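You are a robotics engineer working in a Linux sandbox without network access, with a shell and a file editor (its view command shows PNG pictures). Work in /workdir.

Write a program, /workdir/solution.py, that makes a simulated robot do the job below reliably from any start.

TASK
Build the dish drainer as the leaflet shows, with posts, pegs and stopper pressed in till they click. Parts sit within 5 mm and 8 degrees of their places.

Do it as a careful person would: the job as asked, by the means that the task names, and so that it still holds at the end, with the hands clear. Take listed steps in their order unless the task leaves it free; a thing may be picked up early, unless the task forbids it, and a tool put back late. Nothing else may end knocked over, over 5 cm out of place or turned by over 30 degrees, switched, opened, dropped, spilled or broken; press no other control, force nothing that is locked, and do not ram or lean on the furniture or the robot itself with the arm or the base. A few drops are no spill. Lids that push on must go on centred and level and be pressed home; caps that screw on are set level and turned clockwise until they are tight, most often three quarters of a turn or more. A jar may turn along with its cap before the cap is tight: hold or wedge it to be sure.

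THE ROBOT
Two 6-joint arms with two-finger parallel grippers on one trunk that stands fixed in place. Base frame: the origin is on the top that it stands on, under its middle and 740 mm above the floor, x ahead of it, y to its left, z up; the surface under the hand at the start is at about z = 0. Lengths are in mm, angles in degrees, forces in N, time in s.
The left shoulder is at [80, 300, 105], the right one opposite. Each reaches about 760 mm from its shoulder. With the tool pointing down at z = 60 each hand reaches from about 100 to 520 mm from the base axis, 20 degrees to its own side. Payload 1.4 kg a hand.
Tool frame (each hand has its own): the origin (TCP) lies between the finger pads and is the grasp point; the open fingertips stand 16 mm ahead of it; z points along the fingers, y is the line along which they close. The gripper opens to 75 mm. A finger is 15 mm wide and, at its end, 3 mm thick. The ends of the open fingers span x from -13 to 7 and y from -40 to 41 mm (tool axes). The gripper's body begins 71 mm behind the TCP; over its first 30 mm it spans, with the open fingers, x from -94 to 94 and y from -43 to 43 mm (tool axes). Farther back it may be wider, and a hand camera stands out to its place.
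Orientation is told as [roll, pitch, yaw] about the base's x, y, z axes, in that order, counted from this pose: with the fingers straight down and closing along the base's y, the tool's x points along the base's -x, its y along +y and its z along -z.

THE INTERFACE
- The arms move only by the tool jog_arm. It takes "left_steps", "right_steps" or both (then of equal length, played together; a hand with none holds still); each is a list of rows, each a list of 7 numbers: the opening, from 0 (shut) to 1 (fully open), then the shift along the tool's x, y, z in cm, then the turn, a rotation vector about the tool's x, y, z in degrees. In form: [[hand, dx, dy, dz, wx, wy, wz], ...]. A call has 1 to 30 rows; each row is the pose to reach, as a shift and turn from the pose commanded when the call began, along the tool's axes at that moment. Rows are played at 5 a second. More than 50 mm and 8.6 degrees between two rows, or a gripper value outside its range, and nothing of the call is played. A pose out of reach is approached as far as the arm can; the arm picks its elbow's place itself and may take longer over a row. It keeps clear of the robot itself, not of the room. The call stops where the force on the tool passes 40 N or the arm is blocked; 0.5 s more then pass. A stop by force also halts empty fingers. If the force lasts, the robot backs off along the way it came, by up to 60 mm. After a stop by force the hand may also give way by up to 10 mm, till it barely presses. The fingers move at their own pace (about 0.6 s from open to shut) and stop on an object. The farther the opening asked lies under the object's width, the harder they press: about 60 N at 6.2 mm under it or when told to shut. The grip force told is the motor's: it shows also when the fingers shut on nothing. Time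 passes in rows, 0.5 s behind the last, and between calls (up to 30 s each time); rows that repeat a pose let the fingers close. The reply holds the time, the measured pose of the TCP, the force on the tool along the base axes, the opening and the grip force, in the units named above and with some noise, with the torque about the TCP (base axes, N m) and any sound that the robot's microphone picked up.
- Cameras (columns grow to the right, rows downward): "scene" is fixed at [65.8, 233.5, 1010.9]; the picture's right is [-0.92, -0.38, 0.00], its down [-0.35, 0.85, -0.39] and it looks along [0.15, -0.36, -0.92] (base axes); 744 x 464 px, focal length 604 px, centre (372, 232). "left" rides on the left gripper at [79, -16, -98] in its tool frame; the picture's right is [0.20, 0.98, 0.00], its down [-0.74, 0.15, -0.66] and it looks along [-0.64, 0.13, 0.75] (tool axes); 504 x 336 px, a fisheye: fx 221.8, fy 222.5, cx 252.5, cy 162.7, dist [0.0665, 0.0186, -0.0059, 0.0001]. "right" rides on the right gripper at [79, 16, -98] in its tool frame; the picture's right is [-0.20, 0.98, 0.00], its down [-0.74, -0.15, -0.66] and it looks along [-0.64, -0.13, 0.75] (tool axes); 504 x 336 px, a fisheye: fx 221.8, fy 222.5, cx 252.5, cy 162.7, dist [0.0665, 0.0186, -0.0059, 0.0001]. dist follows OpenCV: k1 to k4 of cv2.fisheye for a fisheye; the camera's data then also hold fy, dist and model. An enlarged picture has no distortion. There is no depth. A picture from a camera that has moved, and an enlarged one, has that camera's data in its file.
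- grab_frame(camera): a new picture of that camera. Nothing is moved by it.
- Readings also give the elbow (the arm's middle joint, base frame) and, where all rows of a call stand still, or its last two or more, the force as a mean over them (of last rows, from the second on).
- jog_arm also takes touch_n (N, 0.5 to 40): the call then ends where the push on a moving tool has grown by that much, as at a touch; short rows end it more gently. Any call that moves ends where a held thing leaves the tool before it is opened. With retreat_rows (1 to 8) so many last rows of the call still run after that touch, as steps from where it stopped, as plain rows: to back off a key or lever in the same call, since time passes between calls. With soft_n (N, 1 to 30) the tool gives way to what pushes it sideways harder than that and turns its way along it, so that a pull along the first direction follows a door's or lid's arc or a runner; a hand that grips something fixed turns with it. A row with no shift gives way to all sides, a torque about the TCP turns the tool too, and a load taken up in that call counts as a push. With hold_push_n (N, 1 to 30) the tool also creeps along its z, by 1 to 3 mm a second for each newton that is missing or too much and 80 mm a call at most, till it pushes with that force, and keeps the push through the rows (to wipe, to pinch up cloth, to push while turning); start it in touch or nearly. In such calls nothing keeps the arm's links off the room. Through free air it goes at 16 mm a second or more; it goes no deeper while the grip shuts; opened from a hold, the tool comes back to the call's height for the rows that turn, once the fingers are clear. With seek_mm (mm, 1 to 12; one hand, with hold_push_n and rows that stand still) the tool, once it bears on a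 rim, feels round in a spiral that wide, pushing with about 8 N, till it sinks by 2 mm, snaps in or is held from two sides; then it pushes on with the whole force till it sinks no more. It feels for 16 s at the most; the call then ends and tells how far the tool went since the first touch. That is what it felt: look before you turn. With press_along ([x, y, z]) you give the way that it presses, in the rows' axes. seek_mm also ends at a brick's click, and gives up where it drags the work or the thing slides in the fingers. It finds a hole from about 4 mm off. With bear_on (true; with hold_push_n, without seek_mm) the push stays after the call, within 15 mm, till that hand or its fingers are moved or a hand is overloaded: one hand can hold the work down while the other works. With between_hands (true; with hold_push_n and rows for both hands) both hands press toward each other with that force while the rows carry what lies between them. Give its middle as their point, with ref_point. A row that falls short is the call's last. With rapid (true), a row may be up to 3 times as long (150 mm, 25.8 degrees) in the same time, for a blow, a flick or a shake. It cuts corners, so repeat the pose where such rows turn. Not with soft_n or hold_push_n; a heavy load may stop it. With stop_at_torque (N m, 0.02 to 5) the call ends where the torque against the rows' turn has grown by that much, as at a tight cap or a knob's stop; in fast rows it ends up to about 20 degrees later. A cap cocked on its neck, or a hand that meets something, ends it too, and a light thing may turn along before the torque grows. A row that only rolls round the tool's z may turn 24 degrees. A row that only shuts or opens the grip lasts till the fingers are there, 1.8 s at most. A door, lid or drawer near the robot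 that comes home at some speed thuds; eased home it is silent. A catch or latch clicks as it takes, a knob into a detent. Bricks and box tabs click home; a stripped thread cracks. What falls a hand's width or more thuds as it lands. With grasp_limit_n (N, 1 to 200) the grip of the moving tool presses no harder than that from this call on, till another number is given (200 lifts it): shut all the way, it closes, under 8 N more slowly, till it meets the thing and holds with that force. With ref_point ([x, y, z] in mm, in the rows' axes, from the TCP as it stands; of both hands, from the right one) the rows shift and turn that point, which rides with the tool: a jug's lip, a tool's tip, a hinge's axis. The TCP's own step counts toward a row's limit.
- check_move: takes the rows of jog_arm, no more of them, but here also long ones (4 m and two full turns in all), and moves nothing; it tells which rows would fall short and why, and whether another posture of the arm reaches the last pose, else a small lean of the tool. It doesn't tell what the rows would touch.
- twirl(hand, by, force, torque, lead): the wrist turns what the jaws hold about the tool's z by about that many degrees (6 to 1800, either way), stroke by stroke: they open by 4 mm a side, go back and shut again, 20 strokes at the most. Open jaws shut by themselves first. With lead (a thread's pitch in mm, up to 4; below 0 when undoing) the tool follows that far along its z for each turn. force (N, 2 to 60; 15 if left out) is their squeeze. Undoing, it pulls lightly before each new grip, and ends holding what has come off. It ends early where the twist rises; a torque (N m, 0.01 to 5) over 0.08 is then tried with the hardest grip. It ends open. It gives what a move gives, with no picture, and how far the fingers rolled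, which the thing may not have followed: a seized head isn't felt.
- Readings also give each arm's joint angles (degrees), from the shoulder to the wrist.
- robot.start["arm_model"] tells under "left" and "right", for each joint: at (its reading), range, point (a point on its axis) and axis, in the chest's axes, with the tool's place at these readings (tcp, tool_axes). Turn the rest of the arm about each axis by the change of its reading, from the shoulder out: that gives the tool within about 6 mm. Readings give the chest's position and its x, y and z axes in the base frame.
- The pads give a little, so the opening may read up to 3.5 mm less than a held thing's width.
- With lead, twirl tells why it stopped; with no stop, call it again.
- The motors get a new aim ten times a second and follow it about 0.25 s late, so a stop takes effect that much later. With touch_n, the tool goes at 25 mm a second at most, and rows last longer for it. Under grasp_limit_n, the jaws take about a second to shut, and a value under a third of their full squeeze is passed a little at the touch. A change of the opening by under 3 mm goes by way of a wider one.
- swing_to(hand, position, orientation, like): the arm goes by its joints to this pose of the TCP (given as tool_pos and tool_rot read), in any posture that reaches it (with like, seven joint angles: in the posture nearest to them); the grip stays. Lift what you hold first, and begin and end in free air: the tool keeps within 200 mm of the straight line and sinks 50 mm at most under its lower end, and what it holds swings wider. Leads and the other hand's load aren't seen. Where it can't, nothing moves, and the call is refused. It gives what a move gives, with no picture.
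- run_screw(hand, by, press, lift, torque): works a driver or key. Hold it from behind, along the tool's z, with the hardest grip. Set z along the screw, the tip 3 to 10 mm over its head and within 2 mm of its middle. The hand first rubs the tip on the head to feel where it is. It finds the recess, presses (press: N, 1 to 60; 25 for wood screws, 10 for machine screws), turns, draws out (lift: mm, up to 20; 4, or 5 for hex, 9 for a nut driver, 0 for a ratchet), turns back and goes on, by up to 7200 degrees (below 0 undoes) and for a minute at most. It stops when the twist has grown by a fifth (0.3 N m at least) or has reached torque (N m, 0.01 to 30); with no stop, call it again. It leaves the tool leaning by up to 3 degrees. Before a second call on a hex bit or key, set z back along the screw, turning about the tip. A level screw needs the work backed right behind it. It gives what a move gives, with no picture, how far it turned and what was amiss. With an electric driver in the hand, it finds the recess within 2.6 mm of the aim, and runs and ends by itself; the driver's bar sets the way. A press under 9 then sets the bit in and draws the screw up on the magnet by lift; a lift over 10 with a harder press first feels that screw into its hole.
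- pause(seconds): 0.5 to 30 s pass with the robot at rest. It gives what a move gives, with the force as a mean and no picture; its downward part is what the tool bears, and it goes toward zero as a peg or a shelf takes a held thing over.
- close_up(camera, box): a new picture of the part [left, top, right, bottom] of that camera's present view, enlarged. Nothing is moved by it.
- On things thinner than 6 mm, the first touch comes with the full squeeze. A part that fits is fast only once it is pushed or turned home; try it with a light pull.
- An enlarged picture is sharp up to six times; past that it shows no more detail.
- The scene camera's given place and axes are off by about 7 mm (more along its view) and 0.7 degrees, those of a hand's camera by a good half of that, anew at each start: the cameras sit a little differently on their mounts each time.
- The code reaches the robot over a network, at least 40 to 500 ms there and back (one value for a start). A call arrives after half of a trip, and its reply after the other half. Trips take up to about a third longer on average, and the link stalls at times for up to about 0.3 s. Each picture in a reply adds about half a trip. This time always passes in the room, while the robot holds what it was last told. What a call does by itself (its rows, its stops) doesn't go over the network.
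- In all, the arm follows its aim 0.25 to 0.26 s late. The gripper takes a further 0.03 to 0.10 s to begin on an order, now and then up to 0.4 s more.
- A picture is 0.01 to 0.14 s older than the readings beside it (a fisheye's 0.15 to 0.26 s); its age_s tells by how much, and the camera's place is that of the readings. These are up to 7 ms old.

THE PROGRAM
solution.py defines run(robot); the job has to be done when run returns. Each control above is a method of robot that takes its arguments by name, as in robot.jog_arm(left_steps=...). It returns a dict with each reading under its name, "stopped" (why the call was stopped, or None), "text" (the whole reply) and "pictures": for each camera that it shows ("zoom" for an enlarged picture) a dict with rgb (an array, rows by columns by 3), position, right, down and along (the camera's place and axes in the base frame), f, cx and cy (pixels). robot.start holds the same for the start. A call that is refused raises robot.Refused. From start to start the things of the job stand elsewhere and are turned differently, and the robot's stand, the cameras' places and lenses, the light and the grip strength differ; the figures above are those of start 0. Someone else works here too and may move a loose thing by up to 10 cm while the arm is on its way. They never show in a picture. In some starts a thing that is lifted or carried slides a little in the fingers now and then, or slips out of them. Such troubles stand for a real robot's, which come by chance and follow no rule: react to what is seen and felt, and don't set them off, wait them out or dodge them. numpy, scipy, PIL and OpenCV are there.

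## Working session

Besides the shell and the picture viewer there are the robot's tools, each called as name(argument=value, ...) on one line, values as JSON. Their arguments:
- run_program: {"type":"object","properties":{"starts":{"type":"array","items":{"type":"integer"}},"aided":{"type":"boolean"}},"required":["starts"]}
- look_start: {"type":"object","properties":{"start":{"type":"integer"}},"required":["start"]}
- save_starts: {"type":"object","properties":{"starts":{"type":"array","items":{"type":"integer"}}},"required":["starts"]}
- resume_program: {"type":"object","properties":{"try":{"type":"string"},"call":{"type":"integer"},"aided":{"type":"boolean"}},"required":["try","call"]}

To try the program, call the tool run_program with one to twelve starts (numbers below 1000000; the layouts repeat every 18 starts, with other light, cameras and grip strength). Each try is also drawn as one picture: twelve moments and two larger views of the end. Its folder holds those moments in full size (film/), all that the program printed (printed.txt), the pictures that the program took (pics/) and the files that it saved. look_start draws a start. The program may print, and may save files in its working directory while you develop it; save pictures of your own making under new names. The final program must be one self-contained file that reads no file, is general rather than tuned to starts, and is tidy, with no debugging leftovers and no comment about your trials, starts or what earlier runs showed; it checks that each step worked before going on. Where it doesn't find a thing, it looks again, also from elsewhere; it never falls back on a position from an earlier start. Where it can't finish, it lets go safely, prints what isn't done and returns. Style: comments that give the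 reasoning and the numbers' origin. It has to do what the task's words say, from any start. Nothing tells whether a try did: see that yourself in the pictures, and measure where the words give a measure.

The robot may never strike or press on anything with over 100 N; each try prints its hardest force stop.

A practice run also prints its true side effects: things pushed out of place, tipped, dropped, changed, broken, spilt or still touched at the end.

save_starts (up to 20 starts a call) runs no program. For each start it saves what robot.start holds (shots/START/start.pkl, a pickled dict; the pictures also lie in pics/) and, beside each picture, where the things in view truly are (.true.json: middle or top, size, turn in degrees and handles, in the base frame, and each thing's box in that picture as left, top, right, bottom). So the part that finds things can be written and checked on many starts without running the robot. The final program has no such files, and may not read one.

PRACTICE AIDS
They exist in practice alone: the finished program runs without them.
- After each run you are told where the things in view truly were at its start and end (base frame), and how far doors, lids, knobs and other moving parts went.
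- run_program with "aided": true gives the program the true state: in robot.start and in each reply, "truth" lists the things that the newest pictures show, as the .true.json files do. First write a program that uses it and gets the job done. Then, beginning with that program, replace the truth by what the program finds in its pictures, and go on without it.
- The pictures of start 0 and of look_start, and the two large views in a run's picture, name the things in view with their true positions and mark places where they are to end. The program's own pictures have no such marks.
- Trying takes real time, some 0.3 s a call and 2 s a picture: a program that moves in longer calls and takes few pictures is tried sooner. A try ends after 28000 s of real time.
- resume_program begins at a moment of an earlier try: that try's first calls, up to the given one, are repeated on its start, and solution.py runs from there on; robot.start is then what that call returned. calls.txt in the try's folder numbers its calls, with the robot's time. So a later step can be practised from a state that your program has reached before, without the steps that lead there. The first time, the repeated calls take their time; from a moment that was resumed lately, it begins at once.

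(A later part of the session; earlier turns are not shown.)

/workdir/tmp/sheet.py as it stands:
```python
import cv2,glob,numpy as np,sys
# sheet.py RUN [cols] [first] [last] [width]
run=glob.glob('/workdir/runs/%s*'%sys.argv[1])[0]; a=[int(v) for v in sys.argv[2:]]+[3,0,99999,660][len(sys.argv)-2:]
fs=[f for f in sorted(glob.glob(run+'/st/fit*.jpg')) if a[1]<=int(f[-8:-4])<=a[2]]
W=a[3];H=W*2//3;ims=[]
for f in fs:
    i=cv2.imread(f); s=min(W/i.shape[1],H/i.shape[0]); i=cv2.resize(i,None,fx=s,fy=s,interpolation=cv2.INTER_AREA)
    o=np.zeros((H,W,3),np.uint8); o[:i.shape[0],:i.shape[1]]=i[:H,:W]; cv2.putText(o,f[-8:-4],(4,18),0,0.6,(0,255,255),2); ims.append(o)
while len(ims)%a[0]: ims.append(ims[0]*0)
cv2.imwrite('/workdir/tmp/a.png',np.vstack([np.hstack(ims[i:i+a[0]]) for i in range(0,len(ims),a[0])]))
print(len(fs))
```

run_program(starts=[0], aided=true)

```text
start 0: the program ran to its end; ended at 929 s after 359 calls; force stops 0; side effects: none; picture: runs/016_start0/film.png
truly, at the start (base frame, mm): drip tray middle [406.0, -110.0, 11.0], turned -93.0 degrees; plate hoop middle [303.0, -387.0, 47.0], turned 8.0 degrees; plate hoop middle [339.0, -382.0, 47.0], turned 8.0 degrees; plate hoop middle [375.0, -377.0, 47.0], turned 8.0 degrees; plate hoop middle [410.0, -372.0, 47.0], turned 8.0 degrees; plate hoop middle [446.0, -367.0, 47.0], turned 8.0 degrees; plate hoop middle [482.0, -362.0, 47.0], turned 8.0 degrees; cutlery cup middle [122.0, -25.0, 40.0], turned -28.0 degrees; cutlery cup middle [116.0, -112.0, 40.0], turned -62.0 degrees; long rail middle [231.0, -123.0, 7.0], turned -90.0 degrees; short rail middle [414.0, 89.0, 7.0], turned -6.0 degrees; long rail middle [267.0, -110.0, 7.0], turned -90.0 degrees; short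 rail middle [396.0, 134.0, 7.0], turned 0.0 degrees; corner post middle [230.0, 187.0, 50.0], turned 94.0 degrees; corner post middle [274.0, 190.0, 50.0], turned 94.0 degrees; corner post middle [318.0, 193.0, 50.0], turned 94.0 degrees
truly, at the end (base frame, mm): drip tray middle [404.0, -111.0, 11.0], turned -98.0 degrees; plate hoop middle [402.0, -128.0, 47.0], turned 82.0 degrees; plate hoop middle [404.0, -104.0, 47.0], turned 82.0 degrees; plate hoop middle [408.0, -75.0, 47.0], turned 82.0 degrees; plate hoop middle [412.0, -51.0, 47.0], turned 82.0 degrees; plate hoop middle [416.0, -22.0, 47.0], turned 82.0 degrees; plate hoop middle [420.0, 6.0, 47.0], turned 82.0 degrees; cutlery cup middle [122.0, -25.0, 40.0], turned -28.0 degrees; cutlery cup middle [116.0, -112.0, 40.0], turned -62.0 degrees; long rail middle [231.0, -123.0, 7.0], turned -90.0 degrees; short rail middle [414.0, 89.0, 7.0], turned -6.0 degrees; long rail middle [278.0, -110.0, 9.0], turned -92.0 degrees; short rail middle [396.0, 134.0, 7.0], turned 0.0 degrees; corner post middle [466.0, -264.0, 50.0], turned 22.0 degrees; corner post middle [302.0, -242.0, 50.0], turned 22.0 degrees; corner post middle [506.0, 19.0, 50.0], turned 66.0 degrees
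Traceback (most recent call last):
  File "solution.py", line 2135, in run
    try: main(spy)
         ~~~~^^^^^
  File "solution.py", line 2143, in main
    job.mount(kind,seat); mark(job,'done %d %s'%(k,kind))
    ~~~~~~~~~^^^^^^^^^^^
  File "solution.py", line 2070, in mount
    raise Trouble('the %s could not be mounted' % kind)
sol.Trouble: the peg could not be mounted
```

```bash
cd /workdir; grep -v "  lag\|  route\|  try" runs/016_start0/log.txt | cut -c1-260 | sed -n 1,175p
```

```text
[0 0]   wall -486.0 0.033 89
[8 16]   wall -486.0 0.038 198
[10 32]   see left holder 0.89 262 [ 4.5  -4.45 -2.32  1.24 -0.09 -1.46] [316.83 191.01  -0.01] True
[10 32]   see left short rail 1.0 83 [-0.35  0.37  0.09  0.06 -0.09  0.04] [412.28  87.28  -0.01] True
[10 32]   see left short rail 1.0 86 [ 0.18 -0.22 -0.09 -0.01  0.05  0.03] [394.8  132.01  -0.02] True
[12 36]   see right tray 0.89 525 [ 2.1   0.35 -3.69 -0.96 -0.44  0.25] [ 407.37 -109.64    0.04] True
[12 36]   see right rack 0.81 167 [ 0.12 -0.07  0.52 -0.07  0.12  0.03] [ 395.56 -373.99    0.02] True
[12 36]   see right long rail 1.0 84 [ 0.46 -0.26 -0.25 -0.04 -0.02 -0.01] [ 233.49 -123.7    -0.03] True
[12 36]   see right long rail 1.0 95 [ 0.39  0.05 -0.04 -0.01 -0.01 -0.04] [ 269.1  -110.3    -0.01] True
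[12 36]   see right short rail 1.0 52 [ 0.13  0.06 -0.27  0.04 -0.04 -0.03] [415.49  89.07  -0.03] True
[12 36]   see right short rail 1.0 38 [-0.09  0.01 -0.12 -0.02  0.03 -0.01] [397.51 133.65  -0.04] True
[12 36] MARK surveyed
[12 36] tray [ 407.8  -109.27    0.09] -92.43373113112678
[12 36] leaflet [ 548.41 -140.59    0.  ] 1.2067555819494453
[12 36] holder [319.56 192.31  -0.01] 3.928020086986992
[12 36] rack [ 395.54 -373.98    0.02] 8.427933353314495
[12 36] long rail [ 233.67 -123.65   -0.03] 89.87817960031114
[12 36] long rail [ 269.29 -110.19   -0.01] 90.132482198087
[12 36] short rail [415.52  89.11  -0.02] 174.00021338734953
[12 36] short rail [397.51 133.65  -0.04] 0.2289995147909082
[12 36] cup [124.93 -27.48  -0.01] 150.67245420799009
[12 36] cup [ 119.17 -113.55   -0.01] 118.23005708306619
[12 36] stopper [268.65  79.45   0.  ] -0.16783348628783057
[13 38]   review scene tray 0.97 447
[13 38]   review scene holder 0.97 153
[13 38]   review scene long rail 1.0 115
[13 38]   review scene long rail 1.0 95
[13 38]   review scene short rail 1.0 77
[13 38]   review scene short rail 1.0 78
[13 38]   review scene cup 0.98 95
[13 38]   review scene cup 0.9 98
[13 39] PLAN stopper right 0.5 [ 0.  0. 33.] [ 0.17  0.   -0.98] [268.65  79.45   0.  ]
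[16 49]   see right stopper 0.85 35 [ 0.27  2.33  6.49  0.61 -0.37 -0.35] [270.59  82.19   0.06] True
[16 49]   review right holder 0.93 178
[16 49]   review right short rail 1.0 82
[16 49]  pre [-3.14 -0.04 -5.74  0.04 -0.5   0.37]
[17 51]  at [-0.24 -0.1   1.26 -0.14 -0.   -0.23] [0.1 0.1 1.2]
[18 52]  shut 14.4 [-0.81 -0.81  1.06  0.    0.09 -0.33] [1.5 3.8 5.8]
[19 54]  put cost [0.35]
[21 62]   see right stopper 0.81 17 [-0.11  0.17 -0.05  0.46 -0.06  0.02] [ 409.14 -158.31   34.3 ] True
[21 62]   see right tray 0.92 827 [ 0.41 -1.21 -4.1  -0.58 -0.08  0.09] [ 408.13 -106.8    -0.09] True
[21 62]  tips [[0.5, 0.6, 31.2]]
[22 66]  aim  [[-0.6, -0.8, 18.4]]
[23 68]   see right stopper 0.85 17 [-0.28  0.14  0.2   0.16  0.04  0.01] [ 404.87 -158.46   24.98] True
[23 68]   see right tray 0.88 790 [-0.38 -0.56 -0.33  0.01 -0.05  0.08] [ 407.66 -106.74   -0.09] True
[23 68]  tips [[-0.6, -1.1, 18.4]]
[24 73]   text {'hold_push_n': 22, 'press_along': [0.1674718721655469, 0.014353014274044267, 0.9857723687619854]} | heard: snap
[24 73]  pushed [[-1.1, -0.7, -0.6]] [-2.1 -1.  19.4] True
[24 73]  in [[-1.1, -0.7, -0.6]] [-2.1 -1.  19.4] True
[28 82]   see right tray 0.91 808 [-0.02  0.52  0.91  0.16  0.06 -0.05] [ 407.86 -107.12   -0.05] True
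[28 82]   WIDER stopper 0.61 23
[28 82]   see right stopper 0.91 32 [-2.49  0.69  4.43  0.26 -2.66 -0.59] [ 403.21 -157.31   11.29] True
[28 82]  seated [-2.49  0.68  4.44  0.23 -2.66  0.  ]
[28 82] MARK done 0 stopper
[29 84]   review scene tray 0.99 379
[29 84]   review scene holder 0.92 287
[29 84]   review scene long rail 1.0 115
[29 84]   review scene long rail 1.0 115
[29 84]   review scene short rail 1.0 77
[29 84]   review scene short rail 1.0 78
[29 84]   review scene cup 0.96 97
[29 84]   review scene cup 0.86 98
[29 84] PLAN hoop right 0.7 [ 0.  0. 77.] [ 0.    0.17 -0.98] [ 305.91 -385.76    5.05]
[31 93]   see right rack 0.8 639 [-0.54 -1.54 -0.15 -0.23  0.39  0.  ] [ 395.09 -373.57   -0.  ] True
[31 93]   see right hoop 0.91 95 [-0.24 -0.21  0.11  0.02  0.26  0.06] [ 305.86 -386.82    5.3 ] True
[31 93]  pre [-1.25 -0.2  -0.5   0.62 -0.29 -0.25]
[32 96]  at [-1.61 -0.64  0.27  0.18 -0.12  0.2 ] [-1.2  1.8  0.3]
[33 98]  shut 8.8 [-1.29 -0.53  0.3   0.2  -0.21  0.3 ] [-2.   1.7  0.9]
[34 101]  put cost [0.2]
[37 114]   see right hoop 0.89 73 [ 1.85  2.22 -0.34  0.85 -1.31 -0.3 ] [ 406.17 -126.97   34.68] True
[37 115]   see right tray 0.93 769 [-0.04  0.48 -0.44 -0.06  0.11 -0.02] [ 408.06 -107.27   -0.07] True
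[37 115]  tips [[2.6, -1.2, 30.5], [3.0, -1.2, 29.9]]
[38 119]  aim  [[-0.2, -1.1, 19.4], [-0.0, -1.1, 19.7]]
[39 121]   see right hoop 0.89 71 [ 0.02  0.26 -0.42  0.02 -0.    0.07] [ 406.58 -124.02   23.74] True
[39 121]   see right tray 0.95 815 [-0.3  -0.55  0.16  0.03  0.02  0.08] [ 407.76 -107.21   -0.08] True
[39 122]  tips [[-0.1, -0.3, 18.6], [0.1, -0.3, 18.9]]
[40 127]   text {'hold_push_n': 6, 'press_along': [0.1503686048025433, -0.02044629198902263, 0.9884185509356025]} | 
[40 127]  pushed [[0.3, 0.2, -0.8], [0.5, 0.2, -1.1]] [3.9 1.  9.7] False
[40 127]  in [[0.3, 0.2, -0.8], [0.5, 0.2, -1.1]] [3.9 1.  9.7] True
[44 134]   see right tray 0.93 736 [ 0.19  0.13  0.43  0.09  0.06 -0.01] [ 407.56 -107.56   -0.06] True
[44 134]   see right hoop 0.97 96 [ 0.24  0.23  0.09 -0.04 -0.16  0.15] [ 407.02 -124.79    4.94] True
[44 135]  seated [ 0.18  0.16  0.06 -0.04 -0.16  0.14]
[44 135] MARK done 1 hoop
[45 136]   review scene tray 0.94 443
[45 137]   review scene holder 0.92 287
[45 137]   review scene long rail 1.0 115
[45 137]   review scene long rail 1.0 115
[45 137]   review scene short rail 1.0 77
[45 137]   review scene short rail 1.0 78
[45 137]   review scene cup 0.97 95
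[45 137]   review scene cup 0.87 98
[45 137] PLAN hoop right 2.0 [ 0.  0. 77.] [ 0.    0.17 -0.98] [ 341.69 -381.44    5.14]
[47 145]   see right rack 0.8 613 [ 0.11  0.24 -0.15 -0.22  0.06  0.31] [ 395.46 -373.2    -0.02] True
[47 145]   see right hoop 0.91 96 [-0.25 -0.15  0.1  -0.04  0.23  0.01] [ 341.91 -381.42    5.2 ] True
[47 146]  pre [ 0.28 -1.78  0.13  0.33 -0.12 -0.32]
[48 148]  at [ 0.91  0.44 -0.12  0.07 -0.26  0.01] [0.3 1.  1.4]
[49 149]  shut 8.8 [ 0.89  0.68  0.02  0.07 -0.26  0.03] [-0.8  0.   1.5]
[50 151]  put cost [1.42]
[53 167]   see right hoop 0.87 72 [ 0.51  2.28 -0.54  0.87 -0.39 -0.27] [406.12 -99.37  34.86] True
[53 167]   see right tray 0.92 731 [ 0.12  0.63 -0.21 -0.02  0.11 -0.16] [ 408.33 -107.83   -0.07] True
[53 167]  tips [[1.3, -2.8, 30.3], [1.9, -2.8, 29.8]]
[54 171]  aim  [[-1.6, 0.8, 20.6], [-1.1, 0.8, 20.5]]
[55 173]   see right hoop 0.83 67 [ 0.1   0.29 -0.42  0.   -0.04  0.03] [409.77 -96.75  24.89] True
[55 173]   see right tray 0.94 768 [-1.71 -1.15  0.38  0.05  0.01  0.33] [ 407.91 -107.25   -0.08] True
[55 173]  tips [[0.3, 2.0, 19.6], [0.4, 2.0, 19.6]]
[56 177]  aim  [[0.0, 0.7, 20.2], [-0.1, 0.7, 20.1]]
[57 179]   see right hoop 0.85 68 [ 0.06  0.23 -0.25 -0.01 -0.02  0.03] [409.23 -97.25  24.48] True
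[57 179]   see right tray 0.93 763 [ 0.22  0.15 -0.33  0.   -0.04 -0.09] [ 407.95 -107.28   -0.08] True
[57 179]  tips [[-0.4, 0.7, 19.8], [-0.3, 0.7, 19.7]]
[58 184]   text {'hold_push_n': 6, 'press_along': [0.15019650693312542, -0.0028654552941057444, 0.9886520108061506]} | 
[58 184]  pushed [[0.5, -1.2, 15.5], [0.5, -1.2, 15.4]] [0.6 0.3 4.7] False
[58 184]  in [[0.5, -1.2, 15.5], [0.5, -1.2, 15.4]] [0.6 0.3 4.7] False
[59 185]   see right hoop 0.88 70 [ 0.04  0.18 -0.22  0.01 -0.01  0.01] [407.51 -97.76  20.09] True
[59 185]   see right tray 0.93 768 [ 0.18 -0.06 -0.35 -0.05 -0.03 -0.03] [ 407.98 -107.31   -0.08] True
[59 186]  stuck [[0.2, -0.8, 15.5], [0.4, -0.8, 15.3]]
[62 193]   see right hoop 0.86 69 [-0.07  0.27 -0.29  0.06  0.1   0.06] [408.77 -96.49  35.54] True
[62 193]   see right tray 0.92 721 [ 0.   -0.25 -0.24 -0.02 -0.02  0.03] [ 407.84 -107.23   -0.1 ] True
[62 194]  tips [[-1.1, 0.5, 31.2], [-0.9, 0.5, 30.3]]
[63 198]  aim  [[-0.3, 0.2, 17.7], [-0.2, 0.2, 17.8]]
[64 200]   see right hoop 0.84 70 [ 0.11  0.12 -0.23  0.01 -0.04 -0.02] [408.54 -97.06  21.98] True
[64 200]   see right tray 0.94 771 [-0.59  0.13  0.61  0.12  0.06  0.05] [ 407.71 -107.07   -0.06] True
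[64 200]  tips [[0.2, 0.1, 16.4], [0.3, 0.1, 16.6]]
[65 205]   text {'hold_push_n': 6, 'press_along': [0.1456656402269961, -3.1470471157928714e-05, 0.9893338770439779]} | 
[65 205]  pushed [[1.0, -0.9, 14.5], [1.0, -0.9, 14.3]] [3.7 1.1 8.6] False
[66 226]   text {'hold_push_n': 6, 'press_along': [0.14585834749960833, -0.00010918750512907713, 0.9893054788803973], 'seek_mm': 5} | the right tool went since the first touch: [3.8, -3.2, -15.5] / stopped in row 10 (right hand): it sank and bears again, or is
[66 226]  in [[1.9, 3.7, -0.7], [1.2, 3.7, -1.3]] [-4.8 -1.4 -1.4] True
[70 234]   see right tray 0.91 699 [ 1.19  0.67  0.76  0.06  0.06 -0.1 ] [ 407.95 -108.37    0.01] True
[70 234]   see right hoop 0.95 94 [ 0.21  0.54  0.19 -0.17 -0.34 -0.22] [408.86 -98.6    5.19] True
[70 235]  seated [ 0.15  0.39  0.13 -0.15 -0.33 -0.21]
[70 235] MARK done 2 hoop
[71 237]   review scene tray 0.96 451
[71 237]   review scene holder 0.92 287
[71 237]   review scene long rail 1.0 115
[71 237]   review scene long rail 1.0 115
[71 237]   review scene short rail 1.0 77
[71 237]   review scene short rail 1.0 78
[71 237]   review scene cup 0.96 96
[71 237]   review scene cup 0.9 98
[71 238] PLAN hoop right 2.5 [ 0.  0. 77.] [ 0.    0.34 -0.94] [ 377.69 -376.15    5.02]
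[73 245]   see right rack 0.87 585 [ 0.28 -0.08 -0.36 -0.26 -0.02 -0.08] [ 395.72 -373.26   -0.09] True
[73 245]   see right hoop 0.88 100 [-0.17 -0.1   0.09  0.02  0.13 -0.04] [ 377.81 -376.02    5.02] True
[73 245]  pre [ 0.53 -0.44 -1.84 -0.04 -0.22  0.18]
[74 248]  at [ 0.14  1.23 -0.59 -0.08 -0.38 -0.11] [-1.2  0.8  0.6]
[75 251]  shut 9.0 [ 0.08  1.08 -0.67 -0.03 -0.38  0.03] [-2.6  0.4  0.5]
[76 253]  put cost [1.41]
[79 267]   see right hoop 0.79 71 [ 0.08  2.06 -0.2   0.71 -0.03 -0.39] [411.17 -70.49  33.13] True
[79 268]   see right tray 0.9 609 [ 1.2   0.01 -0.27 -0.21  0.02 -0.35] [ 408.67 -109.42    0.05] True
[79 268]  tips [[-2.7, 0.9, 28.8], [-2.3, 0.9, 27.5]]
[80 273]  aim  [[-1.0, -1.0, 20.4], [-0.6, -1.0, 20.6]]
[81 275]   see right hoop 0.8 73 [ 0.05  0.37 -0.24 -0.07  0.01 -0.02] [409.74 -71.82  25.  ] True
[81 275]   see right tray 0.91 637 [-1.33 -0.95 -0.12 -0.05  0.04  0.2 ] [ 408.39 -108.91    0.04] True
[81 275]  tips [[0.4, 0.2, 19.7], [0.6, 0.2, 19.9]]
[82 280]   text {'hold_push_n': 6, 'press_along': [0.312989827406043, 0.007515344481124451, 0.9497267436150598]} | 
[82 280]  pushed [[1.6, 0.7, -0.2], [1.4, 0.7, -0.4]] [-1.6 -0.9 10.5] False
[82 280]  in [[1.6, 0.7, -0.2], [1.4, 0.7, -0.4]] [-1.6 -0.9 10.5] True
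[86 290]   see right tray 0.92 635 [-0.28  0.18  0.56  0.09  0.04  0.05] [ 408.16 -108.84    0.09] True
[86 290]   see right hoop 0.84 92 [ 0.44  0.14  0.17 -0.06 -0.15 -0.16] [409.95 -72.32   5.39] True
[86 290]  seated [ 0.33  0.1   0.11 -0.06 -0.14 -0.15]
[86 290] MARK done 3 hoop
[87 292]   review scene tray 0.92 421
[87 292]   review scene holder 0.92 287
[87 292]   review scene long rail 1.0 115
[87 292]   review scene long rail 1.0 115
[87 292]   review scene short rail 1.0 77
[87 292]   review scene short rail 1.0 78
[87 292]   review scene cup 0.94 96
[87 292]   review scene cup 0.88 98
[87 293] PLAN hoop right 2.4 [ 0.  0. 77.] [ 0.    0.34 -0.94] [ 413.67 -370.55    4.87]
[89 301]   see right rack 0.9 506 [ 0.42 -0.16 -0.29 -0.2   0.    0.11] [ 396.07 -373.13   -0.15] True
[89 301]   see right hoop 0.87 96 [-0.09 -0.15  0.14  0.03  0.11 -0.01] [ 413.83 -370.51    4.9 ] True
[89 301]  pre [-0.44 -0.31 -0.18 -0.03 -0.02 -0.42]
[90 304]  at [-0.58 -0.41 -0.07  0.21 -0.11  0.03] [-1.2  1.   0.5]
[91 305]  shut 8.4 [-0.47 -0.3  -0.03  0.21 -0.11  0.03] [1.2 0.4 2.9]
[92 308]  put cost [1.21]
[95 318]   see right hoop 0.87 67 [ 1.35  1.85  0.17  0.39 -1.03 -0.35] [413.29 -48.16  36.4 ] True
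```

View /workdir/runs/016_start0/film.png

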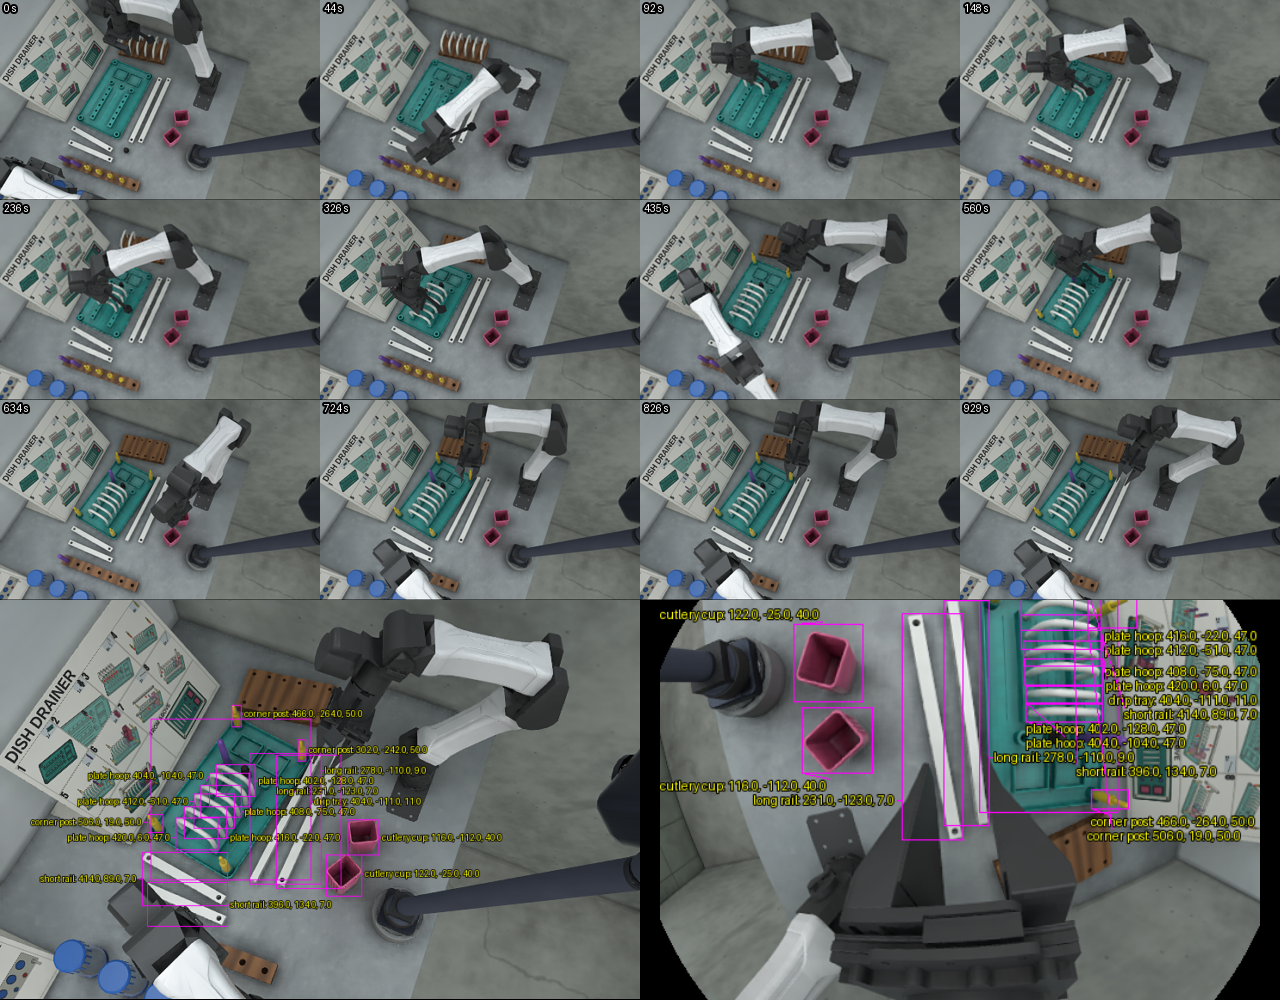

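```bash
cd /workdir; grep -v "  lag\|  route\|  try\|review" runs/016_start0/log.txt | cut -c1-300 | grep -n "MARK\|pushed\|TROUBLE\|stuck\|STOP\|seated" | sed -n 14,90p
```

```text
124:[86 290]  seated [ 0.33  0.1   0.11 -0.06 -0.14 -0.15]
125:[86 290] MARK done 3 hoop
145:[100 334]  pushed [[0.9, -0.4, 0.6], [0.8, -0.4, 0.1]] [2.7 2.  8.3] False
149:[104 343]  seated [ 0.27  0.15  0.12 -0.06 -0.07 -0.15]
150:[104 343] MARK done 4 hoop
166:[116 383]  pushed [[1.4, 0.3, 0.2], [1.3, 0.3, 0.0]] [2.1 3.  6.9] False
170:[120 391]  seated [ 0.25  0.25  0.18 -0.13 -0.09  0.04]
171:[120 391] MARK done 5 hoop
191:[134 436]  pushed [[0.8, -0.1, -0.3], [0.9, -0.1, -1.0]] [1.9 1.2 6.5] False
195:[138 444]  seated [-0.11  0.21  0.05 -0.08  0.18  0.14]
196:[138 444] MARK done 6 hoop
219:[154 500]  pushed [[-0.8, -0.2, -2.2]] [-7.2 -0.5 22.3] True
223:[158 508]  seated [ 0.27 -0.26  0.2  -0.19  0.44 -0.  ]
224:[158 508] MARK done 7 post
240:[170 551]  pushed [[-0.3, -0.7, -2.6]] [-6.3 -1.1 17.1] True
244:[174 561]  seated [ 0.15 -0.2   0.03 -0.02  0.    0.  ]
245:[174 561] MARK done 8 post
265:[189 619]  pushed [[1.0, 0.1, -3.9]] [-1.2  0.2 21.6] True
269:[193 629]  seated [ 0.28 -0.13  0.11  0.29  0.36  0.  ]
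270:[193 629] MARK done 9 post
286:[206 679]  pushed [[-0.5, 0.3, -1.0]] [-4.5  3.7 23.2] True
290:[210 689]  seated [-0.17 -0.51 -0.18  0.31 -0.48  0.  ]
291:[210 689] MARK done 10 post
313:[226 751]  pushed [[4.2, -0.7, 15.9]] [-7.1 -3.  22.6] False
317:[227 754]  stuck [[6.0, -0.6, 18.3]]
326:[233 780]  pushed [[5.7, -0.5, 16.3]] [-7.1 -3.5 22.3] False
331:[235 814]  stuck [[10.3, -1.3, 10.3]]
350:[245 853]  pushed [[6.9, 1.0, 16.5]] [-5.2 -2.3 21.8] False
356:[250 900]  seated [ 0.02 -0.17 -0.09  0.54  0.11 -0.  ]
357:[250 900] MARK done 11 peg
434:[287 1064] TROUBLE not found: long rail
435:[287 1064] MARK trouble
511:[323 1230] TROUBLE not found: long rail
512:[323 1230] MARK trouble
587:[359 1391] TROUBLE not found: long rail
588:[359 1391] MARK trouble
```

```bash
cd /workdir; awk '/MARK done 11/{f=1} f' runs/016_start0/log.txt | grep -v "  lag\|review"| cut -c1-300 | head -90
```

```text
[250 900] MARK done 11 peg
[251 903]   see scene long rail 0.04 4 [-0.03  0.01  0.02  0.    0.    0.  ] [ 269.17 -109.37   -0.01] False
[251 903]   LOST long rail
[253 907]   route 1 0.0 38.4 [38.62 38.4 ]
[254 908]   route 1 0.0 40.0 [40. 40.]
[256 913]   route 3 0.0 22.3 [38.37 30.07]
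[257 918]   route 1 0.0 40.0 [40. 40.]
[259 923]   see scene tray 0.79 711 [-0.25  0.61  1.03  0.34  0.13  0.18] [ 404.81 -109.67    1.03] True
[259 923]   see scene holder 1.0 179 [ 2.58 -0.77 -0.04 -0.06 -0.02  0.2 ] [323.24 193.83   0.57] True
[259 923]   see scene rack 1.0 161 [ 0.31 -0.86  0.21 -0.09 -0.04 -0.17] [ 396.37 -373.36   -0.38] True
[259 923]   see scene long rail 1.0 115 [-0.06  0.05  0.   -0.   -0.02 -0.01] [ 233.17 -123.22   -0.03] True
[259 923]   see scene short rail 1.0 77 [-0.01 -0.05 -0.07  0.01 -0.02 -0.  ] [414.75  89.91  -0.07] True
[259 923]   see scene short rail 1.0 78 [-0.01  0.04 -0.08 -0.01  0.02 -0.01] [396.84 134.42  -0.05] True
[259 923]   see scene cup 0.93 90 [-0.04  0.02 -0.15  0.01  0.03  0.57] [124.62 -27.18  -0.01] True
[259 923]   see scene cup 0.9 88 [-0.   -0.02 -0.06  0.    0.01 -0.02] [ 118.9  -113.35   -0.01] True
[259 924]   try long rail [ 282. -111.    0.] [0. 0. 1.] -> [ 280.43 -111.06    0.24] 89 0.57 66 1.0 False
[259 924]   try long rail [ 269.17 -109.37   -0.01] [-0. -0.  1.] -> [ 274.77 -111.      0.98] 88 0.9 104 0.8 False
[259 924]   try long rail [ 279.15 -106.33   14.  ] [0. 0. 1.] -> [ 272.72 -108.25   10.42] 88 0.91 105 0.8 False
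[259 924]   try long rail [282.11  47.52  14.  ] [0. 0. 1.] -> [277.24  42.52  12.84] 88 0.5 55 0.8 False
[259 925]   try long rail [ 273.23 -260.18   14.  ] [0. 0. 1.] -> [ 268.28 -258.18   10.03] 87 0.47 50 0.8 False
[259 925]  look at [ 272.72 -108.25   10.42] ['long rail']
[259 925]   route 1 0.0 40.0 [40. 40.]
[261 933]   see right tray 0.64 556 [-1.16  2.58  3.1   0.69  0.27  0.21] [ 404.73 -109.75    1.  ] True
[261 933]   see right short rail 1.0 30 [ 0.19 -0.33  0.66 -0.05  0.03  0.03] [414.7   90.1   -0.05] True
[261 933]   see right cup 0.43 21 [ 0.35 -1.42  0.59  0.06 -0.09 -0.49] [124.58 -27.15  -0.01] False
[261 934]   see right cup 0.8 88 [ 1.84 -0.12  0.81  0.07 -0.03 -0.26] [ 118.62 -112.24    0.08] True
[261 935]   try long rail [ 282. -108.    0.] [0. 0. 1.] -> [ 279.05 -110.7     0.16] 88 0.53 55 1.0 False
[261 935]   try long rail [ 273. -264.    0.] [0. 0. 1.] -> [ 274.05 -262.22   -0.06] 88 0.51 29 1.0 False
[261 935]   try long rail [285.  48.   0.] [0. 0. 1.] -> [284.45  48.58  -0.04] 88 0.43 23 1.0 False
[261 935]   try long rail [ 269.17 -109.37   -0.01] [-0. -0.  1.] -> [ 275.19 -111.61   -0.39] 88 0.94 102 0.8 False
[261 935]   try long rail [ 278.75 -108.62   14.  ] [0. 0. 1.] -> [ 273.19 -108.22    7.42] 88 0.96 104 0.8 False
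[261 935]   try long rail [ 270.13 -258.08   14.  ] [0. 0. 1.] -> [ 268.06 -260.17    9.18] 86 0.85 52 0.8 False
[261 935]   try long rail [281.63  40.85  14.  ] [0. 0. 1.] -> [278.22  42.2    8.7 ] 90 0.84 47 0.8 False
[261 936]  look at [ 273.19 -108.22    7.42] ['long rail']
[261 936]   route 1 0.0 40.0 [40. 40.]
[263 943]   see right tray 0.58 441 [-1.04  0.65  1.31  0.29  0.1   0.22] [ 405.06 -110.17    0.39] True
[263 943]   see right long rail 1.0 85 [-0.04  0.09 -0.09  0.    0.02  0.05] [ 233.14 -122.8    -0.04] True
[263 943]   see right short rail 1.0 38 [ 0.06 -0.08  0.09 -0.   -0.    0.  ] [414.9   90.1   -0.07] True
[263 943]   see right cup 0.91 118 [ 0.83 -0.11 -0.1  -0.   -0.03 -0.13] [ 118.48 -111.75    0.08] True
[263 944]   try long rail [282. -99.   0.] [0. 0. 1.] -> [279.9  -98.93   0.01] 88 0.55 53 1.0 False
[263 944]   try long rail [285.  57.   0.] [0. 0. 1.] -> [285.09  59.15   0.21] 88 0.43 22 1.0 False
[263 944]   try long rail [ 279. -255.    0.] [0. 0. 1.] -> [ 274.81 -254.95   -0.43] 88 0.5 25 1.0 False
[263 944]   try long rail [ 269.17 -109.37   -0.01] [-0. -0.  1.] -> [ 276.15 -108.95    1.83] 89 0.94 96 0.8 False
[263 944]   try long rail [ 276.4  -100.43   14.  ] [0. 0. 1.] -> [272.91 -98.92   9.72] 89 1.0 97 0.8 False
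[263 944]   try long rail [279.27  48.96  14.  ] [0. 0. 1.] -> [277.82  49.38  10.28] 90 0.85 47 0.8 False
[263 944]   try long rail [ 273.52 -249.83   14.  ] [0. 0. 1.] -> [ 268.58 -244.88    8.75] 87 0.86 48 0.8 False
[263 945]  look at [ 393. -111.   10.] ['long rail']
[263 945]   route 1 0.0 40.0 [40. 40.]
[265 953]   see right tray 0.58 501 [ 0.13  1.58 -1.26  0.09  0.01 -0.03] [ 404.83 -110.45    0.18] True
[265 953]   see right long rail 1.0 110 [-0.08  0.07  0.02 -0.01 -0.02  0.05] [ 232.71 -122.89   -0.04] True
[265 953]   see right cup 0.63 55 [ 0.63 -0.45  0.94 -0.   -0.05  0.18] [124.22 -26.18   0.18] True
[265 953]   see right cup 0.8 72 [ 0.06  0.25  0.42 -0.01 -0.01 -0.05] [ 118.21 -111.93    0.13] True
[265 954]   try long rail [ 279. -102.    0.] [0. 0. 1.] -> [ 278.97 -107.62   -1.63] 89 0.4 43 1.0 False
[265 954]   try long rail [282.  54.   0.] [0. 0. 1.] -> [282.44  53.99  -0.04] 88 0.43 25 1.0 False
[265 954]   try long rail [ 269.17 -109.37   -0.01] [-0. -0.  1.] -> [ 282.   -105.57   -7.72] 88 0.94 101 0.8 False
[265 954]   try long rail [ 283.05 -102.01   14.  ] [0. 0. 1.] -> [288.15 -98.34   9.79] 88 0.99 101 0.8 False
[265 954]   try long rail [285.93  47.37  14.  ] [0. 0. 1.] -> [291.97  47.47   7.48] 87 0.85 53 0.8 False
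[265 954]   try long rail [ 280.18 -251.39   14.  ] [0. 0. 1.] -> [ 282.43 -251.82    9.38] 90 0.83 43 0.8 False
[265 955]  look at [288.15 -98.34   9.79] ['long rail']
[265 955]   route 1 0.0 40.0 [40. 40.]
[267 963]   see right tray 0.64 568 [-0.73  0.98  1.75  0.28  0.22  0.02] [ 405.1  -110.53    0.07] True
[267 963]   see right long rail 1.0 81 [-0.01 -0.11 -0.04  0.    0.   -0.03] [ 233.   -123.08   -0.21] True
[267 963]   see right cup 0.75 77 [ 0.5  -0.46  0.41  0.03  0.02  0.07] [124.14 -25.86   0.21] True
[267 963]   see right cup 0.76 81 [ 0.04  0.1  -0.06 -0.    0.01 -0.02] [ 118.06 -111.81    0.11] True
[267 964]   try long rail [ 279. -117.    0.] [0. 0. 1.] -> [ 278.53 -111.1    -0.94] 88 0.46 56 1.0 False
[267 965]   try long rail [ 269.17 -109.37   -0.01] [-0. -0.  1.] -> [ 274.24 -109.79   -2.66] 87 0.9 111 0.8 False
[267 965]   try long rail [ 276.79 -116.62   14.  ] [0. 0. 1.] -> [ 272.85 -109.66    4.6 ] 88 0.92 111 0.8 False
[267 965]   try long rail [ 268.15 -266.46   14.  ] [0. 0. 1.] -> [ 266.52 -267.03    9.31] 86 0.57 50 0.8 False
[267 966]  look at [ 272.85 -109.66    4.6 ] ['long rail']
[267 966]   route 1 0.0 40.0 [40. 40.]
[269 972]   see right tray 0.66 592 [-0.   -0.24 -0.02  0.05  0.03  0.08] [ 405.04 -110.6     0.04] True
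[269 972]   see right cup 0.73 56 [ 0.18 -0.11  0.06  0.02  0.02 -0.02] [124.11 -25.75   0.22] True
[269 972]   see right cup 0.76 86 [-0.03  0.09 -0.11 -0.01 -0.    0.01] [ 118.05 -111.77    0.09] True
[269 974]   try long rail [ 279. -138.    0.] [0. 0. 1.] -> [ 278.29 -127.91   -1.78] 88 0.45 55 1.0 False
[269 974]   try long rail [285.  18.   0.] [0. 0. 1.] -> [283.1   20.42  -0.18] 88 0.44 27 1.0 False
[269 974]   try long rail [ 269.17 -109.37   -0.01] [-0. -0.  1.] -> [ 274.5  -110.89   -2.09] 88 0.95 110 0.8 False
[269 974]   try long rail [ 276.83 -136.61   14.  ] [0. 0. 1.] -> [ 272.76 -128.01    3.09] 88 0.87 109 0.8 False
[269 974]   try long rail [ 273.95 -286.01   14.  ] [0. 0. 1.] -> [ 267.06 -286.61    7.19] 86 0.65 46 0.8 False
[269 974]   try long rail [282.57  12.79  14.  ] [0. 0. 1.] -> [277.22  14.26   7.5 ] 89 0.86 57 0.8 False
[269 975]  look at [360. -27.  10.] ['long rail']
[269 975]   route 1 0.0 40.0 [40. 40.]
[271 983]   see right tray 0.67 506 [-0.04 -0.58 -0.17 -0.05  0.04  0.06] [ 405.07 -110.58    0.06] True
[271 983]   see right long rail 1.0 130 [-0.26 -0.17 -0.08 -0.02  0.02  0.09] [ 232.98 -123.13   -0.24] True
[271 983]   see right short rail 1.0 75 [-0.05 -0.04 -0.04  0.01 -0.02 -0.01] [414.96  89.82  -0.12] True
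[271 983]   see right short rail 1.0 47 [-0.07  0.06  0.01 -0.    0.01 -0.01] [397.09 134.39  -0.05] True
[271 983]   see right cup 0.64 42 [ 0.21  0.2   0.17 -0.03  0.04  0.09] [124.12 -25.72   0.25] True
[271 983]   see right cup 0.84 87 [-0.33  0.24  0.15 -0.04 -0.05  0.02] [ 118.18 -111.78    0.13] True
[271 984]   try long rail [ 279. -111.    0.] [0. 0. 1.] -> [ 282.11 -109.69    2.78] 88 0.48 64 1.0 False
[271 985]   try long rail [ 269.17 -109.37   -0.01] [-0. -0.  1.] -> [ 272.17 -107.76    0.74] 88 0.89 116 0.8 False
[271 985]   try long rail [ 278.72 -108.82   14.  ] [0. 0. 1.] -> [ 271.76 -108.87    5.93] 88 0.9 121 0.8 False
```

```bash
cd /workdir; awk '/MARK done 10/{f=1} /MARK done 11/{f=0} f' runs/016_start0/log.txt | grep -v "  lag\|review"| cut -c1-300; python3 tmp/sheet.py 016 3 212 251
```

```text
[210 689] MARK done 10 post
[211 692] PLAN peg right 3.3 [ 0.  0. 68.] [ 0.67  0.   -0.74] [408.7  198.59   6.63]
[211 692]   route 3 0.0 21.7 [21.71 38.4 ]
[213 700]   route 3 0.0 18.5 [20.57 18.51]
[215 705]   see right holder 0.93 193 [ 0.24 -0.57 -1.48 -0.09  0.27 -0.77] [320.94 194.11   0.47] True
[215 705]   see right peg 0.96 64 [ 0.11  0.17 -0.39  0.1   0.12 -0.02] [408.99 198.04   6.36] True
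[215 705]  pre [0.45 0.79 0.01 0.24 0.02 0.87]
[216 709]  at [-2.89  2.08  0.72 -0.13 -0.5  -0.17] [-4.5 -7.4 -1.6]
[217 713]  at [ 0.    1.26  0.25 -0.02 -0.16  0.03] [-4.8 -6.3 -2.2]
[218 715]  shut 13.8 [-0.54  1.72 -0.12  0.09 -0.16 -0.03] [0.5 1.  1.4]
[219 718]  put cost [0.02]
[219 718]   route 3 0.0 14.0 [14.93 14.  ]
[221 727]   see right peg 0.65 36 [ 0.83  0.29  0.11  0.25 -0.17 -0.  ] [ 457.07 -165.2    31.86] True
[221 728]   see right tray 0.64 231 [-1.63 -3.94 -0.49 -0.31 -0.02 -0.16] [ 408.1  -109.87   -1.24] True
[221 728]  tips [[3.4, -3.0, 27.3]]
[222 735]  aim  [[-1.5, -0.1, 16.5]]
[223 737]   WIDER peg 0.4 22
[223 737]   see right peg 0.58 28 [ 7.66 -1.1   6.26 -0.98 -6.9  -0.39] [ 460.13 -162.5    27.21] True
[223 738]   see right tray 0.74 292 [-0.29 -0.16  0.27  0.04 -0.07  0.01] [ 407.94 -109.69   -1.2 ] True
[223 738]  tips [[6.0, -1.2, 21.7]]
[224 743]  aim  [[-1.0, -0.9, 20.0]]
[225 745]   see right peg 0.56 27 [-0.1  -0.08 -0.06  0.03  0.38  0.  ] [ 453.29 -163.58   24.72] True
[225 745]   see right tray 0.73 291 [-0.48 -0.25 -0.54 -0.11 -0.04  0.07] [ 408.   -109.43   -1.22] True
[225 745]  tips [[-0.7, -1.2, 19.9]]
[226 751]   text {'hold_push_n': 22, 'press_along': [0.5737072524910253, -0.01376001878917448, 0.8189448396089448]} | 
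[226 751]  pushed [[4.2, -0.7, 15.9]] [-7.1 -3.  22.6] False
[226 751]  in [[4.2, -0.7, 15.9]] [-7.1 -3.  22.6] False
[227 753]   see right peg 0.5 24 [-0.33 -0.09  0.12 -0.05  0.29  0.  ] [ 458.67 -162.16   21.17] True
[227 753]   see right tray 0.66 290 [ 0.36 -1.32 -2.51 -0.58 -0.04  0.13] [ 408.21 -109.32   -1.28] True
[227 754]  stuck [[6.0, -0.6, 18.3]]
[230 764]   see right peg 0.61 30 [-0.35 -0.2  -0.04 -0.16  0.39  0.01] [ 456.96 -164.21   30.66] True
[230 764]   see right tray 0.7 265 [ 2.36 -4.74  1.55  0.37  0.   -2.1 ] [ 402.48 -111.75   -1.17] True
[230 765]  tips [[9.7, 0.2, 23.9]]
[231 770]  aim  [[-0.6, -0.3, 20.4]]
[232 773]   see right peg 0.5 24 [-0.19  0.08  0.09  0.    0.11  0.  ] [ 445.92 -166.45   25.58] True
[232 773]   see right tray 0.72 291 [-0.41 -0.82 -0.2   0.    0.02  0.01] [ 402.04 -111.53   -1.18] True
[232 774]  tips [[-0.0, -0.5, 20.4]]
[233 780]   text {'hold_push_n': 22, 'press_along': [0.5888878603028593, -0.016894788111595824, 0.8080381514028804]} | 
[233 780]  pushed [[5.7, -0.5, 16.3]] [-7.1 -3.5 22.3] False
[234 811]   text {'hold_push_n': 22, 'press_along': [0.5891046059447961, -0.0169110496732597, 0.807879805202219], 'seek_mm': 5} | the right tool went since the first touch: [3.5, -2.1, -2.2]
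[234 811]  in [[9.0, -2.5, 10.5]] [4.6 2.5 4.4] False
[235 813]   see right peg 0.48 23 [-0.11 -0.05  0.02  0.01  0.03  0.  ] [ 455.41 -167.03   15.21] True
[235 813]   see right tray 0.79 341 [ 1.63 -0.93 -0.42 -0.13 -0.33 -0.02] [ 401.74 -111.97   -1.13] True
[235 814]  stuck [[10.3, -1.3, 10.3]]
[238 823]   see right peg 0.47 24 [-0.39 -0.09 -0.11 -0.1   0.26  0.01] [ 452.81 -166.89   28.38] True
[238 823]   WIDER tray 0.23 87
[238 823]   see right tray 0.78 299 [ 1.14 -2.2   9.74  0.23 -2.41 -0.84] [ 399.5  -112.91    8.42] True
[238 824]  tips [[10.0, -1.2, 11.0]]
[239 830]  aim  [[-0.3, -1.2, 17.9]]
[240 831]   see right peg 0.6 30 [-0.31  0.03 -0.03 -0.02  0.21  0.  ] [ 442.25 -168.05   34.97] True
[240 831]   WIDER tray 0.08 35
[240 831]   see right tray 0.59 247 [  3.31 -10.47  -1.49  -3.23   2.21  -3.3 ] [ 389.04 -115.43    7.26] True
[240 832]  tips [[12.5, 3.7, 24.2]]
[241 836]  aim  [[-1.1, -0.5, 19.3]]
[242 838]   see right peg 0.56 28 [-0.27  0.04  0.09  0.03  0.31  0.  ] [ 429.04 -173.72   30.52] True
[242 838]   see right tray 0.68 282 [-0.39  0.37 -0.39 -0.84  0.42  0.02] [ 389.41 -115.31    7.23] True
[242 838]  tips [[-1.8, -0.5, 19.9]]
[243 844]  aim  [[-0.7, -0.1, 20.2]]
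[244 846]   see right peg 0.55 28 [-0.23  0.04  0.08  0.05  0.3   0.  ] [ 429.99 -173.23   30.97] True
[244 846]   see right tray 0.69 288 [-0.09  0.37 -0.01 -0.39  0.14  0.08] [ 389.54 -115.33    7.3 ] True
[244 847]  tips [[-1.2, 0.1, 20.1]]
[245 853]   text {'hold_push_n': 22, 'press_along': [0.5541406592509218, -0.032835492788547194, 0.831775186079921]} | 
[245 853]  pushed [[6.9, 1.0, 16.5]] [-5.2 -2.3 21.8] False
[246 889]   text {'hold_push_n': 22, 'press_along': [0.5540924089418591, -0.03280646491213531, 0.8318084744777346], 'seek_mm': 5} | the right tool went since the first touch: [6.0, 3.7, -17.3] / heard: snap / stopped in row 10 (right hand): it sank and bears again, or is held from two sides; the com
[246 889]  in [[26.2, 3.2, 4.1]] [-6.3 -2.2  7.4] True
[250 900]   WIDER tray 0.32 121
[250 900]   see right tray 0.72 259 [-7.7  14.27 -5.78  3.5   0.3   0.83] [ 404.12 -109.66    0.39] True
[250 900]   see right peg 0.7 47 [ 0.12 -0.28 -0.22  0.54  0.11 -0.01] [ 444.92 -167.02    6.4 ] True
[250 900]  seated [ 0.02 -0.17 -0.09  0.54  0.11 -0.  ]
14
```

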